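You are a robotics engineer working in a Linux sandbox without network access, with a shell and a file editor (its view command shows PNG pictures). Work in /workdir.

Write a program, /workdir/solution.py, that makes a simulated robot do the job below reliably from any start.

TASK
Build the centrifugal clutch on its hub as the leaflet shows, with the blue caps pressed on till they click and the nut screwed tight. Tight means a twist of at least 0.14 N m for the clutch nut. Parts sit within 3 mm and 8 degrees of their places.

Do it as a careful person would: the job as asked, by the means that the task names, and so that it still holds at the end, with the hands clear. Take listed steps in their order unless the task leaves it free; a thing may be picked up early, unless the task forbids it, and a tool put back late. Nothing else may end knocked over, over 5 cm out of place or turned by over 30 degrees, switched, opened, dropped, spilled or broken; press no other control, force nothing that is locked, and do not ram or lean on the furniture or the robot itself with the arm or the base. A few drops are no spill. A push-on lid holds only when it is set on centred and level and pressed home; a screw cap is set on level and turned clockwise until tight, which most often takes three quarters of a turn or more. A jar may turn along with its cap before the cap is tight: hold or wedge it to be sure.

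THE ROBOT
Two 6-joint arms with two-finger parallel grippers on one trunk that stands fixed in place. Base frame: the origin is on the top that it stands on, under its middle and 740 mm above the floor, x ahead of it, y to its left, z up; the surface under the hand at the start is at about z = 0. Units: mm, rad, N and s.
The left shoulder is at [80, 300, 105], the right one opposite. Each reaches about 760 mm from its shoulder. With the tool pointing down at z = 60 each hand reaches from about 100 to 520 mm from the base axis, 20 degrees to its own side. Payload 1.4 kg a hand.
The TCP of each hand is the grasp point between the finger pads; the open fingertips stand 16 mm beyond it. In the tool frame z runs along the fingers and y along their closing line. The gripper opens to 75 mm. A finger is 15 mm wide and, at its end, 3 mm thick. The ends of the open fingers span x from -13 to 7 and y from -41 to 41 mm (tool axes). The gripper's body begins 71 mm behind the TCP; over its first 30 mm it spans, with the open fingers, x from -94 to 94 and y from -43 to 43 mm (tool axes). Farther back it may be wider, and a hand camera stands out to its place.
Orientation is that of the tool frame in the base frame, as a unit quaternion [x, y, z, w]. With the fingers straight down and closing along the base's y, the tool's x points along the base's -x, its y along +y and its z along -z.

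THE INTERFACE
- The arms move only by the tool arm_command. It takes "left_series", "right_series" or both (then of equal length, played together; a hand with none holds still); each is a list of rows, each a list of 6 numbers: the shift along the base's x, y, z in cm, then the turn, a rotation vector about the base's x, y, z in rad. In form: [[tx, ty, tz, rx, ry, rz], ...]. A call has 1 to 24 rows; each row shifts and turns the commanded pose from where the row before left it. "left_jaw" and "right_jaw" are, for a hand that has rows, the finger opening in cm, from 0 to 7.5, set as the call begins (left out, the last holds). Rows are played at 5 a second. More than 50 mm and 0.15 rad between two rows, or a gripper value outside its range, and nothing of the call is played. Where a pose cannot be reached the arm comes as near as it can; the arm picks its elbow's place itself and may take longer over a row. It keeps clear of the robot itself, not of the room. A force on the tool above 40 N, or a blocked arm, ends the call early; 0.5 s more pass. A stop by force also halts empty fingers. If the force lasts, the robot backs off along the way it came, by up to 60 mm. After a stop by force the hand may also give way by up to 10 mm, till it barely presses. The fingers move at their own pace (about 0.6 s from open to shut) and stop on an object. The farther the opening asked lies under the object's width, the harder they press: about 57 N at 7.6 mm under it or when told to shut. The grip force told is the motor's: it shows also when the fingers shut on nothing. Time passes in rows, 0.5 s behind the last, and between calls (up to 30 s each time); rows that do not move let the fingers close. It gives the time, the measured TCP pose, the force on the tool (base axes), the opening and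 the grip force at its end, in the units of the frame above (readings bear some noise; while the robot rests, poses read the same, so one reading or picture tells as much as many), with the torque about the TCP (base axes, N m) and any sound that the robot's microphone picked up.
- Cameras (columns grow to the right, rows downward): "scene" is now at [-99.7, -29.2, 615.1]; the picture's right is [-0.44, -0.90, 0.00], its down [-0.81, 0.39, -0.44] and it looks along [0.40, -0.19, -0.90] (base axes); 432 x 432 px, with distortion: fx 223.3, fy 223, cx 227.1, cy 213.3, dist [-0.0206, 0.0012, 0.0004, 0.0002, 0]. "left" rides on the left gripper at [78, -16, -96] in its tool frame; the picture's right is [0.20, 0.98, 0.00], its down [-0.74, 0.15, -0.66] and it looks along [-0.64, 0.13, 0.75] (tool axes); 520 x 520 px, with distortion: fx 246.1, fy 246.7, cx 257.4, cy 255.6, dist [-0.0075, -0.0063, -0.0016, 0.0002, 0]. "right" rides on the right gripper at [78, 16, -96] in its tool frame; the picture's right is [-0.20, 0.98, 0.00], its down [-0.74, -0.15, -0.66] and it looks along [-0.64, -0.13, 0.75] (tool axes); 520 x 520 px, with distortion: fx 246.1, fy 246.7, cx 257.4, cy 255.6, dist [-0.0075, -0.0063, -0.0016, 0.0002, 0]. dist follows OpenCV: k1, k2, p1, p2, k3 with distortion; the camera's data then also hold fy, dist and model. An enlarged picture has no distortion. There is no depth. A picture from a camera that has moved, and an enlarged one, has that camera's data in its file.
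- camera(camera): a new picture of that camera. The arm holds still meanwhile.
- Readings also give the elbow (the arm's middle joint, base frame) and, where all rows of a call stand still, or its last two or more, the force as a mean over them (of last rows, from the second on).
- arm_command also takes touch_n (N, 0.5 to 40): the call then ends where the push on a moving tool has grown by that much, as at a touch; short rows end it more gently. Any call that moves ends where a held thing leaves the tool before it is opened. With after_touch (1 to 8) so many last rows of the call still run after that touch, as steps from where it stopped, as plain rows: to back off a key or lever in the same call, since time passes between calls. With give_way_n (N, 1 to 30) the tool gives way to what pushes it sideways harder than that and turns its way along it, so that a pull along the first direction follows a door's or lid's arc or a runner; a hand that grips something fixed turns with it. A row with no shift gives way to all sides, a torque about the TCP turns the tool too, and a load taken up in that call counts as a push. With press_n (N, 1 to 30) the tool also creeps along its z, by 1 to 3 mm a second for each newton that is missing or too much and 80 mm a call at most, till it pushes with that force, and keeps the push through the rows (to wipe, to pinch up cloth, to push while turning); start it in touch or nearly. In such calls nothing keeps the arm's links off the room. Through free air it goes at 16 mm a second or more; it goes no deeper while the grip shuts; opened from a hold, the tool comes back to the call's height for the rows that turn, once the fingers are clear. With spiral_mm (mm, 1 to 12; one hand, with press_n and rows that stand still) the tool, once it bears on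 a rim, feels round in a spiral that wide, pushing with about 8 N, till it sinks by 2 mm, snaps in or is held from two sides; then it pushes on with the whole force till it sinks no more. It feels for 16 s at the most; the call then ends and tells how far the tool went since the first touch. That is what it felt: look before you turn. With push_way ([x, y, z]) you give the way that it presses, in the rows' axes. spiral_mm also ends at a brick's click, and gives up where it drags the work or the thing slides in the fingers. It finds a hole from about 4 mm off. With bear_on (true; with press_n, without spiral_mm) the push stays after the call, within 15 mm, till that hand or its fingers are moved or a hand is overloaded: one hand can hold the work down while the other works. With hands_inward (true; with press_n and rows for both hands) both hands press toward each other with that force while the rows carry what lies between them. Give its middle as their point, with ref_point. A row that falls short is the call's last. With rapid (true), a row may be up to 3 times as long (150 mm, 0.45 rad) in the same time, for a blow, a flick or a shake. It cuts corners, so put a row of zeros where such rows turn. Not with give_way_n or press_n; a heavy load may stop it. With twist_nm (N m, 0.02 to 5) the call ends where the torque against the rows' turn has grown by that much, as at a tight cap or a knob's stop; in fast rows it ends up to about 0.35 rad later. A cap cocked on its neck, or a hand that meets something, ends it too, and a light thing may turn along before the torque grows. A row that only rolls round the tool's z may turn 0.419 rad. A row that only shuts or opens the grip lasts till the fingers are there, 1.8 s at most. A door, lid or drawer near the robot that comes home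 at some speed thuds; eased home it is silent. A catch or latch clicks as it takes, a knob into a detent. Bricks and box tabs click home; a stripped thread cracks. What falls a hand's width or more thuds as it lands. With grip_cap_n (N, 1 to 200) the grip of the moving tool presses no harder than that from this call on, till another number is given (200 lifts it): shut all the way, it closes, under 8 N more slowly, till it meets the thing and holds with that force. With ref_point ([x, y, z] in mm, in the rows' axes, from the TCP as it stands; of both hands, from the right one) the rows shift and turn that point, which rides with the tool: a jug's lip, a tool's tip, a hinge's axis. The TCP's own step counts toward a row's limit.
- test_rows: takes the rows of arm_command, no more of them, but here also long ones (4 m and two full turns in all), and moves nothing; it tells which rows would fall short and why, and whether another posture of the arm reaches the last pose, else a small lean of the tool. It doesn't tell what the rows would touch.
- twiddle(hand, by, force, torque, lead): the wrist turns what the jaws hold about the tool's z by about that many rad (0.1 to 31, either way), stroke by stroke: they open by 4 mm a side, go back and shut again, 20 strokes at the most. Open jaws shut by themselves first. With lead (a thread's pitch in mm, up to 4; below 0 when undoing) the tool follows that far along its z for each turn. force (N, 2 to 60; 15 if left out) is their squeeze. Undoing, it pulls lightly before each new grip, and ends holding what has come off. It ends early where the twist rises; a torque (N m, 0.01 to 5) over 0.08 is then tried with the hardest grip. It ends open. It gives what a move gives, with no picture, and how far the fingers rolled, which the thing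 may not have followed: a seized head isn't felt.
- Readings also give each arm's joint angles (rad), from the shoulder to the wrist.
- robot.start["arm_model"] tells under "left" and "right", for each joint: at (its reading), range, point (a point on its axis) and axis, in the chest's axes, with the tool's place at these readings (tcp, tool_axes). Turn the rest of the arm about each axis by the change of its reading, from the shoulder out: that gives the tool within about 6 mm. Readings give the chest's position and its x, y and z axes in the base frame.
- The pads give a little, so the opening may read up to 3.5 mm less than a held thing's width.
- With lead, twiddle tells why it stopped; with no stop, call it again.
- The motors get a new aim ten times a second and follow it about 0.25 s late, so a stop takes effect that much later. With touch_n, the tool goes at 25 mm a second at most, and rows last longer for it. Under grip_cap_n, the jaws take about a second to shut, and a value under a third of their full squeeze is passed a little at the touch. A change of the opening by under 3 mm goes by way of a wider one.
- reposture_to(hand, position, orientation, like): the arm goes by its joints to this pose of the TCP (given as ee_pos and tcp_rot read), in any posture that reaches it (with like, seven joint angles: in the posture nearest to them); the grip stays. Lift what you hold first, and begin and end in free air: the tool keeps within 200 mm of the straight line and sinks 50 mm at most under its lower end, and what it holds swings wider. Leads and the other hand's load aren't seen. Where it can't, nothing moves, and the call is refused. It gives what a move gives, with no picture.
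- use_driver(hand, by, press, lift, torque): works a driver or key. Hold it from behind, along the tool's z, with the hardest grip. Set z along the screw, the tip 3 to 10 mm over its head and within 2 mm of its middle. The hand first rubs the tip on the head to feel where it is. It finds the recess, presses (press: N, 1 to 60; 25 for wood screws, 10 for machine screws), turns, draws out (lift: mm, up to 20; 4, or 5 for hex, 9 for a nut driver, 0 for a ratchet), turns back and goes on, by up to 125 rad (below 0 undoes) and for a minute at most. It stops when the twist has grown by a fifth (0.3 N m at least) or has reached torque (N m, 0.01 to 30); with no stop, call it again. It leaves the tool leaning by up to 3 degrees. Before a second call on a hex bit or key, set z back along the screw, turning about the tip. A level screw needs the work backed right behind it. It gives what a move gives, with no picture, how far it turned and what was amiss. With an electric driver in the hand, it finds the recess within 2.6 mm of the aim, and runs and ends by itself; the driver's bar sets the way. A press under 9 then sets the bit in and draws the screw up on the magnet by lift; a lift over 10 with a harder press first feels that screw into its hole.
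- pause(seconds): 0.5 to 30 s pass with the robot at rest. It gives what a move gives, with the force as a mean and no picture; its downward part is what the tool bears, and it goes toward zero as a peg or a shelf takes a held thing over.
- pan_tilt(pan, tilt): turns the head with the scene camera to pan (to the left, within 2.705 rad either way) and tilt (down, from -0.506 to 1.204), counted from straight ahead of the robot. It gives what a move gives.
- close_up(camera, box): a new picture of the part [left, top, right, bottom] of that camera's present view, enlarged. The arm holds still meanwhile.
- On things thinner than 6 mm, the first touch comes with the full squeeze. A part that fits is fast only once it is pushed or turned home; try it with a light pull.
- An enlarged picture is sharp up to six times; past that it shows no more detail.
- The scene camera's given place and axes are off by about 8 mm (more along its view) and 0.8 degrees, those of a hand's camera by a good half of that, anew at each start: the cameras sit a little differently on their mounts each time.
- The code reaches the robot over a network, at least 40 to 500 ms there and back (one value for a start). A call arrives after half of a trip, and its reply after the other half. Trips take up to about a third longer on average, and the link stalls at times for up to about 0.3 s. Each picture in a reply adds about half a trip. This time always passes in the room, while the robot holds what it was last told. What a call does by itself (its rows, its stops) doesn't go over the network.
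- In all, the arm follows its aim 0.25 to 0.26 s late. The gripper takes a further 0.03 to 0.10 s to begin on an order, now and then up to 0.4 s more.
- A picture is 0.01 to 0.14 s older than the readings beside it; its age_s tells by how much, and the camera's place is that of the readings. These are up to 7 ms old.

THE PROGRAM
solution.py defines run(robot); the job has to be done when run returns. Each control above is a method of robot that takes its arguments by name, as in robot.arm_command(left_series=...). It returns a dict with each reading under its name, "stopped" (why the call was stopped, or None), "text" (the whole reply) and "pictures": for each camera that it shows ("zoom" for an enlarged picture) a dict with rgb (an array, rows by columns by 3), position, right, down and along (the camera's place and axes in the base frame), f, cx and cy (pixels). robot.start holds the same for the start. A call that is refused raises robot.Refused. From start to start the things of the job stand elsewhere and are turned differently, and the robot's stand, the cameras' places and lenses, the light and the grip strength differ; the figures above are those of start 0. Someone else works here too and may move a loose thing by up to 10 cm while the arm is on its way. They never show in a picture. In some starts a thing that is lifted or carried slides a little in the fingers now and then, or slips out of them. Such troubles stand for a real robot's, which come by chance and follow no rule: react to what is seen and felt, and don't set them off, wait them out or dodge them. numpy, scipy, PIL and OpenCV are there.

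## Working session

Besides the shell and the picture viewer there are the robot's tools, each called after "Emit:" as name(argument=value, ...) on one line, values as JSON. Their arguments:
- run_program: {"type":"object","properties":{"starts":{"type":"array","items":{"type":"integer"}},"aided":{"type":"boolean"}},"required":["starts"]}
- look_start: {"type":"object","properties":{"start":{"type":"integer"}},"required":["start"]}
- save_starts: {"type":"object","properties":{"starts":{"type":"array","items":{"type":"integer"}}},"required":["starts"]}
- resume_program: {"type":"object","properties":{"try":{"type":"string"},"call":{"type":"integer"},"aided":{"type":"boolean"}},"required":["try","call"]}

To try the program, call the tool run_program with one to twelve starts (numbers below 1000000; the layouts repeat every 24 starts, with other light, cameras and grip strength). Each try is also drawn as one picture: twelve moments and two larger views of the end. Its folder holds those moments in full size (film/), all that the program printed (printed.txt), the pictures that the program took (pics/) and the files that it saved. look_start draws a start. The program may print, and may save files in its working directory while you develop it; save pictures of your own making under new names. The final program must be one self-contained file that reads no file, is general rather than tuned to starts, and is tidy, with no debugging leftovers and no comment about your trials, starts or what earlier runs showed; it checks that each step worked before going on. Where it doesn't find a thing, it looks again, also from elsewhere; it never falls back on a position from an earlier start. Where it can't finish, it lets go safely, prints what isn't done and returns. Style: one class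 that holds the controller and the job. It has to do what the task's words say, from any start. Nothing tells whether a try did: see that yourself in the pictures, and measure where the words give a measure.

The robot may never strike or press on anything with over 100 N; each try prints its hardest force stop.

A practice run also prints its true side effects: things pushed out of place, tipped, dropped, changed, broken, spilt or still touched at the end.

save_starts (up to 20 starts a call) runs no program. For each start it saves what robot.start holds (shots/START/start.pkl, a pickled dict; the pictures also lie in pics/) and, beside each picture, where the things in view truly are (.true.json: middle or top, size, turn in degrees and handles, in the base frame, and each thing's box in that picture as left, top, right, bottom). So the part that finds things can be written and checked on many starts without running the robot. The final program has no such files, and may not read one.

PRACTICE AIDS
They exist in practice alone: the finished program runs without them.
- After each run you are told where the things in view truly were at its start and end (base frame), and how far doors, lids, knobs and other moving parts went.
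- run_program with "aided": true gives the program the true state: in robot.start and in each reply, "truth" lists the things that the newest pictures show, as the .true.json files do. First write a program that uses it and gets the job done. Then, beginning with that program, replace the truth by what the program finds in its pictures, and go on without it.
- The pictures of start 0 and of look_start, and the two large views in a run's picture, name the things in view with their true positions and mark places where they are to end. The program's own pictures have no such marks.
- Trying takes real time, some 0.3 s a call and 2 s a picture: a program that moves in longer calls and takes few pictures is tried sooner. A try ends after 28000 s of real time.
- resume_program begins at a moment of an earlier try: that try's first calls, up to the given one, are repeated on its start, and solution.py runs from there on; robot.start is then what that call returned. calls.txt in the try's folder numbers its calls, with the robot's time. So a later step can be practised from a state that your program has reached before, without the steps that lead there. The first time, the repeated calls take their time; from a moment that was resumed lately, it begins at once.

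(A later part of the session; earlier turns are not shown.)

View /workdir/view/m.png

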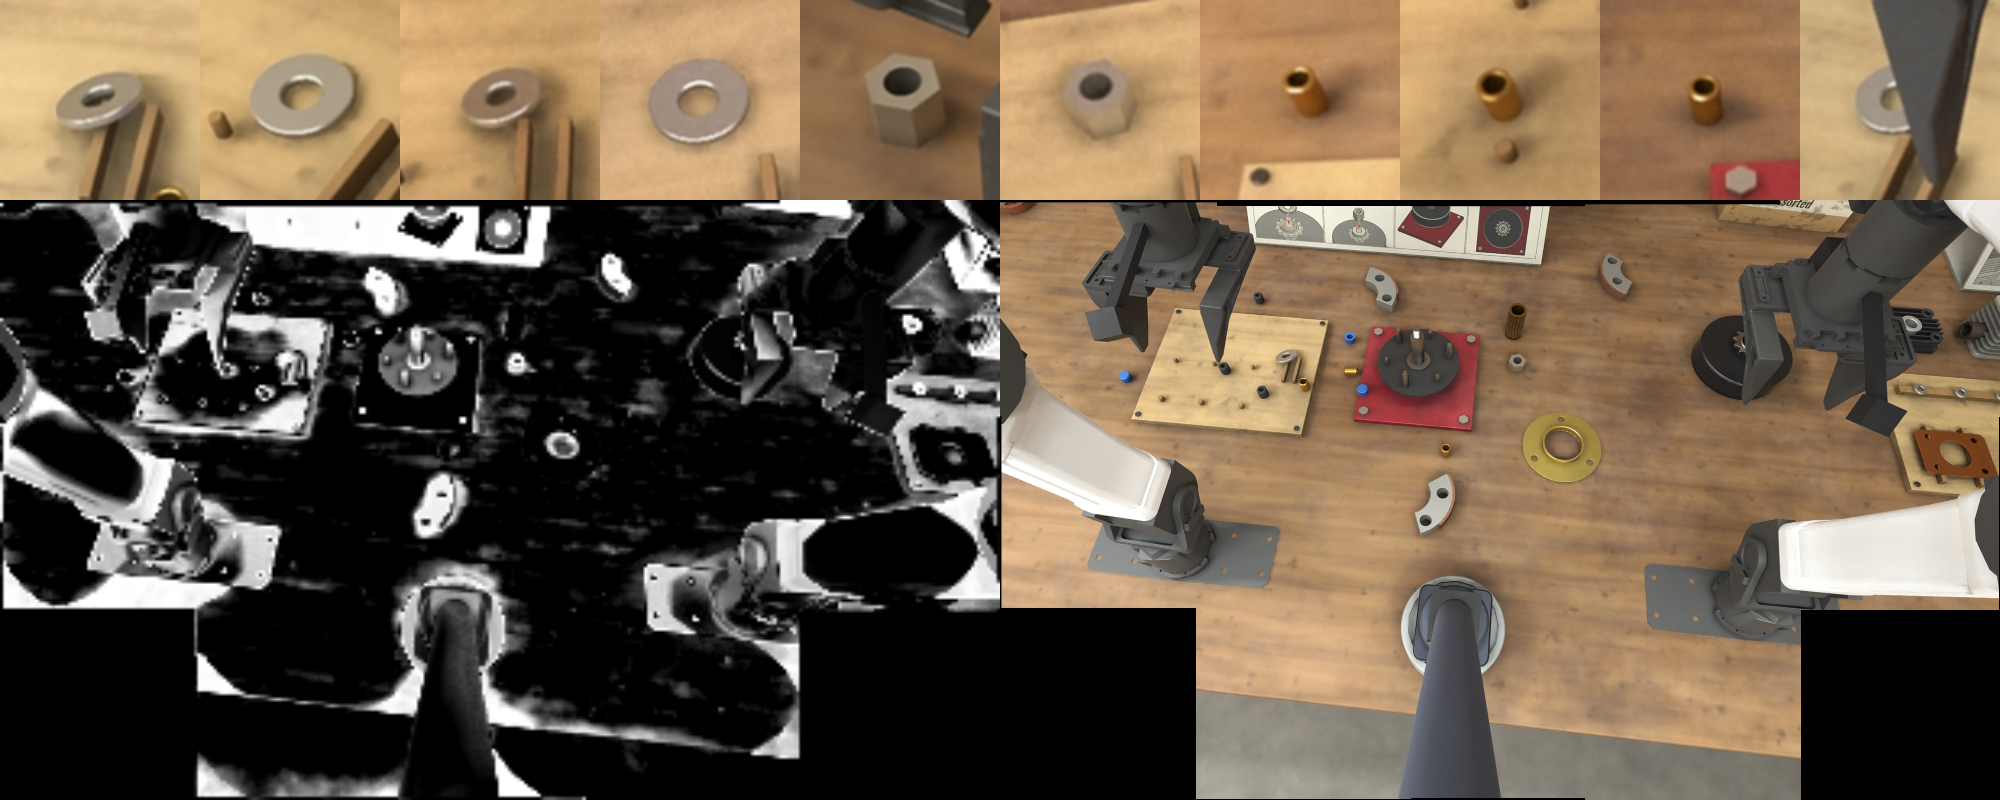

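```bash
cd /workdir; ls; wc -l src/*.py; ls tools
```

```text
ba0.pkl
data
pics
runs
shots
solution.py
src
start0
tools
view
  370 src/a_geom.py
  256 src/b_models.py
   97 src/c_arm.py
  203 src/d_survey.py
  729 src/e_job.py
 1655 total
__pycache__
ba0.py
board.py
cal.py
det.py
det2.py
det3.py
det4.py
dev.py
ed.py
fitfinger.py
fithub.py
fitparts.py
fitparts2.py
geofit.py
harness.py
hubs.py
kin.py
kincal.py
kincal2.py
kincal3.py
lib.py
mkposes.py
mont.py
mos.py
offline.py
scale.py
selfc.py
selfc2.py
sh.sh
sol_aided0.py
t1.py
tr.sh
v.sh
```

```bash
cd /workdir; cat src/a_geom.py
```

```text
"""Build a centrifugal clutch on its hub with a two-armed robot.

The arms are soft and their readings are a few millimetres and degrees off, so
every grasp and every fit is steered by the hand's own camera: edge models of
the hub, the parts and the fingertips are fitted to enlarged pictures.
Lengths are in mm, angles in rad, and a pose is a 4 x 4 matrix.
"""
from itertools import islice
from types import SimpleNamespace as Record

import cv2
import numpy as np
from scipy.spatial import ConvexHull
from scipy.spatial.transform import Rotation

DEG = np.pi / 180
X, Y, Z = np.eye(3)


# ---------------------------------------------------------------- poses

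def norm(v):
    return np.linalg.norm(v, axis=-1)


def unit(v):
    return v / np.maximum(norm(v), 1e-9)[..., None]


def rot(vector):
    """The rotation matrix of a rotation vector."""
    return cv2.Rodrigues(np.asarray(vector, float))[0]


def rotvec(R):
    return Rotation.from_matrix(R[:3, :3]).as_rotvec()


def pose(R=None, p=(0, 0, 0)):
    T = np.eye(4)
    if R is not None:
        T[:3, :3] = R[:3, :3]
    T[:3, 3] = p
    return T


def shift(x, y, z):
    return pose(p=(x, y, z))


def spin(angle):
    return pose(rot(Z * angle))


def inv(T):
    return pose(T[:3, :3].T, -T[:3, :3].T @ T[:3, 3])


def apply(T, points):
    return np.asarray(points, float) @ T[:3, :3].T + T[:3, 3]


def nudge(step):
    """The pose of a small step: a shift and a rotation vector."""
    return pose(rot(step[3:]), step[:3])


def step_of(T):
    return np.r_[T[:3, 3], rotvec(T)]


def swing(a, b):
    """The shortest rotation that takes direction a to direction b."""
    axis = np.cross(a, b)
    if norm(axis) < 1e-9:
        axis = np.cross(a, [0.6, 0.8, 0]) * 1e-8
    return rot(axis / norm(axis) * np.arctan2(norm(axis), np.dot(a, b)))


def angle_between(a, b):
    return np.arctan2(norm(np.cross(a, b)), np.dot(a, b))


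def heading(v):
    return np.arctan2(v[1], v[0])


def wrap(angle, period=2 * np.pi):
    return (angle + period / 2) % period - period / 2


def polar(radius, angle):
    return np.stack([radius * np.cos(angle), radius * np.sin(angle)], -1)


# ---------------------------------------------------------------- shapes
# A shape has sharp edges (point, tangent), samples of its round walls for
# their outline (x, y, radius, z, slope), and upright solids that hide things.

def shape(edges=(), walls=(), solids=(), hulls=()):
    return Record(edges=np.reshape(edges, (-1, 6)), walls=np.reshape(walls, (-1, 5)),
                  solids=list(solids), hulls=list(hulls))


def join(*shapes):
    return shape(np.vstack([s.edges for s in shapes]), np.vstack([s.walls for s in shapes]),
                 sum((s.solids for s in shapes), []), sum((s.hulls for s in shapes), []))


def fractions(length, step):
    n = max(1, int(round(length / step)))
    return (np.arange(n) + 0.5) / n


def line(a, b, step=1.5):
    a, b = np.asarray(a, float), np.asarray(b, float)
    t = fractions(norm(b - a), step)[:, None]
    return shape(np.c_[a + t * (b - a), np.tile(unit(b - a), (len(t), 1))])


def rim(radius, z, at=(0, 0)):
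    a = 2 * np.pi * fractions(18 * np.sqrt(radius), 1)
    return shape(np.c_[at + polar(radius, a), np.full(len(a), z), polar(1, a + np.pi / 2), 0 * a])


def tube(radius, z0, z1, at=(0, 0), bore=0.0, top_radius=None, step=1.0):
    """A round wall without its rims."""
    top_radius = radius if top_radius is None else top_radius
    slope = (radius - top_radius) / (z1 - z0)
    walls = [(*at, radius + t * (top_radius - radius), z0 + t * (z1 - z0), slope)
             for t in fractions(z1 - z0, step)]
    solid = Record(at=np.array(at, float), radius=min(radius, top_radius), bore=bore,
                   z0=z0, z1=z1, inside=None)
    return shape(walls=walls, solids=[solid])


def prism(corners, z0, z1, step=1.5):
    """An upright prism over a polygon."""
    corners = np.asarray(corners, float)
    ahead = np.roll(corners, -1, 0) - corners
    sharp = (unit(ahead) * unit(np.roll(ahead, 1, 0))).sum(1) < 0.8
    lines = [line((*c, z), (*(c + d), z), step) for c, d in zip(corners, ahead) for z in (z0, z1)]
    lines += [line((*c, z0), (*c, z1), step) for c in corners[sharp]]
    radius = norm(corners).max() + 1
    inside = np.zeros((int(8 * radius) + 1,) * 2, np.uint8)
    cv2.fillPoly(inside, [np.round(4 * (corners + radius)).astype(np.int32)], 1)
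    solid = Record(at=np.zeros(2), radius=radius, bore=0.0, z0=z0, z1=z1,
                   inside=cv2.erode(inside, np.ones((3, 3), np.uint8)) > 0)
    return join(*lines, shape(solids=[solid]))


def outline(form, eye):
    """Points and tangents of all the edges and contours of a shape seen from eye."""
    found = [form.edges]
    if len(form.walls):
        at, (radius, z, slope) = form.walls[:, :2], form.walls[:, 2:].T
        cosine = (radius - slope * (eye[2] - z)) / np.maximum(norm(eye[:2] - at), 1e-6)
        seen = np.abs(cosine) < 0.95
        for side in (-1, 1):
            out = polar(1, heading((eye[:2] - at).T) + side * np.arccos(np.clip(cosine, -1, 1)))
            tangent = unit(np.c_[-slope[:, None] * out, np.ones(len(z))])
            found.append(np.c_[at + radius[:, None] * out, z, tangent][seen])
    for hull in form.hulls:
        rays = (hull - eye) @ swing(Z, unit(hull.mean(0) - eye))
        ring = hull[cv2.convexHull(np.float32(rays[:, :2] / rays[:, 2:] * 1000), returnPoints=False)[:, 0]]
        found += [line(a, b, 0.8).edges for a, b in zip(ring, np.roll(ring, -1, 0))
                  if max(a[2], b[2]) > hull[:, 2].min() + 1]
    return np.vstack(found)


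def hidden(form, points, eye, margin):
    """Which points have one of the shape's solids, grown by margin, between them and eye."""
    ray = eye - points
    rise = np.where(np.abs(ray[:, 2]) < 1e-6, 1e-6, ray[:, 2])
    run = np.maximum((ray[:, :2] ** 2).sum(1), 1e-9)
    result = np.zeros(len(points), bool)
    for solid in form.solids:
        ta, tb = (solid.z0 + 0.1 - points[:, 2]) / rise, (solid.z1 - 0.1 - points[:, 2]) / rise
        t0, t1 = np.maximum(np.minimum(ta, tb), 0), np.minimum(np.maximum(ta, tb), 1)
        start = points[:, :2] - solid.at
        nearest = np.clip(-(start * ray[:, :2]).sum(1) / run, t0, t1)
        hit = (t0 < t1) & (norm(start + nearest[:, None] * ray[:, :2]) < solid.radius + margin)
        if hit.any() and (solid.bore or solid.inside is not None):
            t = t0[hit, None] + (t1 - t0)[hit, None] * np.linspace(0, 1, 12)
            path = start[hit, None] + t[..., None] * ray[hit, None, :2]
            if solid.inside is None:
                hit[hit] = norm(path).max(1) > solid.bore - margin
            else:
                cell = np.clip(np.round(4 * (path + solid.radius)), 0, len(solid.inside) - 1).astype(int)
                hit[hit] = solid.inside[cell[..., 1], cell[..., 0]].any(1)
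        result |= hit
    for hull in form.hulls if margin > 0 else ():
        faces = ConvexHull(hull).equations
        outside, rate = points @ faces[:, :3].T + faces[:, 3] - margin, ray @ faces[:, :3].T + 1e-9
        result |= np.where(rate < 0, -outside / rate, 0).max(1) < np.where(rate > 0, -outside / rate, 1).min(1)
    return result


# ---------------------------------------------------------------- pictures

def make_view(picture):
    """A picture with its lens and the camera's pose as the robot reads it."""
    axes = np.array([picture["right"], picture["down"], picture["along"]]).T
    lens = np.array([[picture["f"], 0, picture["cx"]],
                     [0, picture.get("fy", picture["f"]), picture["cy"]], [0, 0, 1]])
    return Record(rgb=picture["rgb"], smooth=cv2.GaussianBlur(np.float32(picture["rgb"]), (0, 0), 0.8),
                  lens=lens, f=picture["f"], dist=np.array(picture.get("dist", np.zeros(5)), float),
                  pose=pose(Rotation.from_matrix(axes).as_matrix(), picture["position"]),
                  masked=np.zeros(picture["rgb"].shape[:2], np.uint8))


def crop(view, pixel, half):
    left, top = np.maximum(np.round(pixel - half), 0).astype(int)
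    box = np.s_[top:top + int(2 * half), left:left + int(2 * half)]
    return Record(rgb=view.rgb[box], smooth=view.smooth[box], masked=view.masked[box], f=view.f, dist=view.dist,
                  lens=view.lens - [[0, 0, left], [0, 0, top], [0, 0, 0]], pose=view.pose)


def project(view, points):
    """The pixels of points given in the camera's frame."""
    points = np.asarray(points, float)
    xy = np.clip(points[..., :2] / np.maximum(points[..., 2:], 1), -1.7, 1.7)
    if view.dist.any():
        k1, k2, p1, p2, k3 = view.dist
        x, y, r2 = xy[..., 0], xy[..., 1], (xy ** 2).sum(-1)
        gain = 1 + r2 * (k1 + r2 * (k2 + r2 * k3))
        xy = np.stack([x * gain + 2 * p1 * x * y + p2 * (r2 + 2 * x * x),
                       y * gain + 2 * p2 * x * y + p1 * (r2 + 2 * y * y)], -1)
    return xy * np.diag(view.lens)[:2] + view.lens[:2, 2]


def on_plane(view, pixels, z):
    """Where the rays through these pixels meet the level plane at height z."""
    xy = cv2.undistortPoints(np.array(pixels, float).reshape(-1, 1, 2), view.lens, view.dist)[:, 0]
    rays = np.c_[xy, np.ones(len(xy))] @ view.pose[:3, :3].T
    return view.pose[:3, 3] + rays * (z - view.pose[2, 3]) / np.minimum(rays[:, 2:], -1e-3)


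def sample(image, pixels):
    pixels = np.float32(pixels)
    return cv2.remap(image, pixels[..., 0], pixels[..., 1], cv2.INTER_LINEAR,
                     borderMode=cv2.BORDER_REPLICATE)


def in_picture(view, pixels, border=3):
    size = np.array(view.masked.shape[::-1])
    cell = np.clip(np.round(pixels), 0, size - 1).astype(int)
    within = ((pixels > border) & (pixels < size - 1 - border)).all(-1)
    return within & (view.masked[cell[..., 1], cell[..., 0]] == 0)


def visible_edges(view, form, T, others=()):
    """Points, pixels and picture normals of the edges that a shape at T shows to the camera."""
    eye = inv(T)[:3, 3]
    edges = outline(form, eye)
    points = apply(T, edges[:, :3])
    pixels = project(view, points)
    along = project(view, points + edges[:, 3:] @ T[:3, :3].T * 0.1) - pixels
    keep = in_picture(view, pixels) & (points[:, 2] > 20)
    keep &= norm(along) > 0.02 * view.f / np.maximum(points[:, 2], 20)
    keep[keep] = ~hidden(form, edges[keep, :3], eye, -0.1)
    for other, where in others:
        back = inv(where)
        keep[keep] = ~hidden(other, apply(back, points[keep]), back[:3, 3], 0.6)
    return edges[keep, :3], pixels[keep], unit(along[keep]) @ [[0, 1], [-1, 0]]


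def edge_profiles(view, pixels, normals, reach):
    """The colour contrast across each edge point, for offsets from -reach to reach."""
    offsets = np.arange(-reach - 1, reach + 2)
    across = pixels[:, None] + offsets[:, None] * normals[:, None]
    side = (normals @ [[0, 1.3], [-1.3, 0]])[:, None]
    colour = sum(sample(view.smooth, across + k * side) for k in (-1, 0, 1)) / 3
    level = colour[:, 1:-1].mean(-1)
    return norm(colour[:, 2:] - colour[:, :-2]) / np.sqrt((level + 25) / 125) / 2


def nearest_edges(view, pixels, normals, reach):
    """For each point the offset of the likeliest picture edge, and how much it counts."""
    span = int(np.ceil(reach)) + 1
    contrast = edge_profiles(view, pixels, normals, span)
    before, here, after = contrast[:, :-2], contrast[:, 1:-1], contrast[:, 2:]
    offsets = np.arange(1 - span, span)
    strength = np.where((here >= before) & (here > after), np.clip(here - 1.3, 0, None), 0)
    strength = strength / (strength + 2.5)
    best = (strength * np.exp(-(offsets / (0.8 * reach)) ** 2)).argmax(1)
    a, b, c, weight = (v[np.arange(len(best)), best] for v in (before, here, after, strength))
    return offsets[best] + np.clip((c - a) / np.maximum(2 * (2 * b - a - c), 1e-6), -0.5, 0.5), weight


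def fit(view, form, T, spread, reach, others=(), prior=None):
    """Fit a shape's pose T (camera frame) to the picture's edges.

    spread holds the six standard deviations of the pose about prior in the shape's own axes,
    and reach is how many pixels the first guess may be off. Of the shape's edges, shown is the share
    that nothing else hides, and the score is the share of those that the picture confirms.
    """
    prior = T if prior is None else prior
    stiffness = np.diag(1 / np.square(spread)) if np.ndim(spread) == 1 else np.linalg.inv(spread)
    reaches = [max(2.5, reach * 0.62 ** k) for k in range(3 + int(np.log(max(reach / 2.5, 1)) / 0.48))]
    for reach in reaches:
        points, pixels, normals = visible_edges(view, form, T, others)
        if len(points) < 12:
            return Record(pose=prior, score=0.0, shown=0.0, info=np.zeros((6, 6)))
        offset, weight = nearest_edges(view, pixels, normals, reach)
        seen = apply(T, points)
        pull = np.c_[normals, -(normals * seen[:, :2]).sum(1) / seen[:, 2]] * view.f / seen[:, 2:]
        pull = pull @ T[:3, :3]
        J = np.c_[pull, np.cross(points, pull)]
        drift, step = step_of(inv(prior) @ T), np.zeros(6)
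        for scale in (0.6, 0.4, 0.3):
            w = weight / (1 + ((offset - J @ step) / (scale * reach)) ** 2) ** 2 / (0.6 * reach) ** 2
            info = J.T @ (J * w[:, None])
            step = np.linalg.solve(info + stiffness, J.T @ (w * offset) - stiffness @ drift)
        T = T @ nudge(step)
    eye = inv(T)[:3, 3]
    score = np.mean(np.minimum(1.5 * weight, 1) * np.exp(-((offset - J @ step) / 1.3) ** 2))
    shown = len(points) / max(np.sum(~hidden(form, outline(form, eye)[:, :3], eye, -0.1)), 1)
    return Record(pose=T, score=score, shown=shown, info=info)


def edge_field(image):
    """Per pixel the edge direction as a doubled-angle vector, long where the edge is clear."""
    image = cv2.GaussianBlur(np.float32(image), (0, 0), 0.7)
    gx, gy = (cv2.Sobel(image, -1, dx, 1 - dx, scale=1 / 8) for dx in (1, 0))
    xx, yy, xy = (gx * gx).sum(-1), (gy * gy).sum(-1), (gx * gy).sum(-1)
    floor = 0.4 * (image.mean(-1) + 25)
    return np.dstack([xx - yy, 2 * xy]) / (xx + yy + floor)[..., None]


def match_edges(field, pixels, normals, centre):
    """For each place of the field, how well edges drawn round centre match when moved there."""
    half = int(np.abs(pixels - centre).max()) + 2
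    cells = np.round(pixels - centre).astype(int) + half
    kernel = np.zeros((2 * half + 1, 2 * half + 1, 2), np.float32)
    np.add.at(kernel, (cells[:, 1], cells[:, 0]), polar(1 / len(cells), 2 * heading(normals.T)))
    return sum(cv2.filter2D(field[..., k], -1, kernel[..., k], borderType=cv2.BORDER_CONSTANT)
               for k in (0, 1))


def search(view, form, guesses, radius, grain, others=(), keep=3):
    """The best poses among the guesses (camera frame), each slid sideways by up to radius."""
    scale = min(1.0, guesses[0][2, 3] / view.f / grain)
    field = edge_field(cv2.resize(view.rgb, None, fx=scale, fy=scale, interpolation=cv2.INTER_AREA))
    field[cv2.resize(view.masked, field.shape[1::-1], interpolation=cv2.INTER_NEAREST) > 0] = 0
    grid = np.dstack(np.meshgrid(np.arange(field.shape[1]), np.arange(field.shape[0])))
    found = []
    for T in guesses:
        points, pixels, normals = visible_edges(view, form, T, others)
        if len(points) < 12:
            continue
        pixels = (pixels + 0.5) * scale - 0.5
        centre, cell = np.round(pixels.mean(0)), apply(T, points.mean(0))[2] / view.f / scale
        away = norm(grid - centre) * cell / radius
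        score = np.where(away < 1, match_edges(field, pixels, normals, centre) * (1 - 0.15 * away ** 2), -1)
        for _ in range(keep):
            row, column = np.unravel_index(score.argmax(), score.shape)
            found.append((score[row, column], shift(*(grid[row, column] - centre) * cell, 0) @ T))
            score[max(row - 3, 0):row + 4, max(column - 3, 0):column + 4] = -1
    return [T for _, T in sorted(found, key=lambda item: -item[0])[:keep]]


def locate(view, form, guesses, radius, grain, spread, others=(), keep=3):
    """The best fit, beginning at the middle guess or wherever a search round the guesses leads."""
    starts = [guesses[len(guesses) // 2], *search(view, form, guesses, radius, grain, others, keep)]
    return best(fit(view, form, T, spread, max(3.0, 2.2 * grain * view.f / T[2, 3]), others) for T in starts)


def best(fits):
    return max(fits, key=lambda found: found.score)
```

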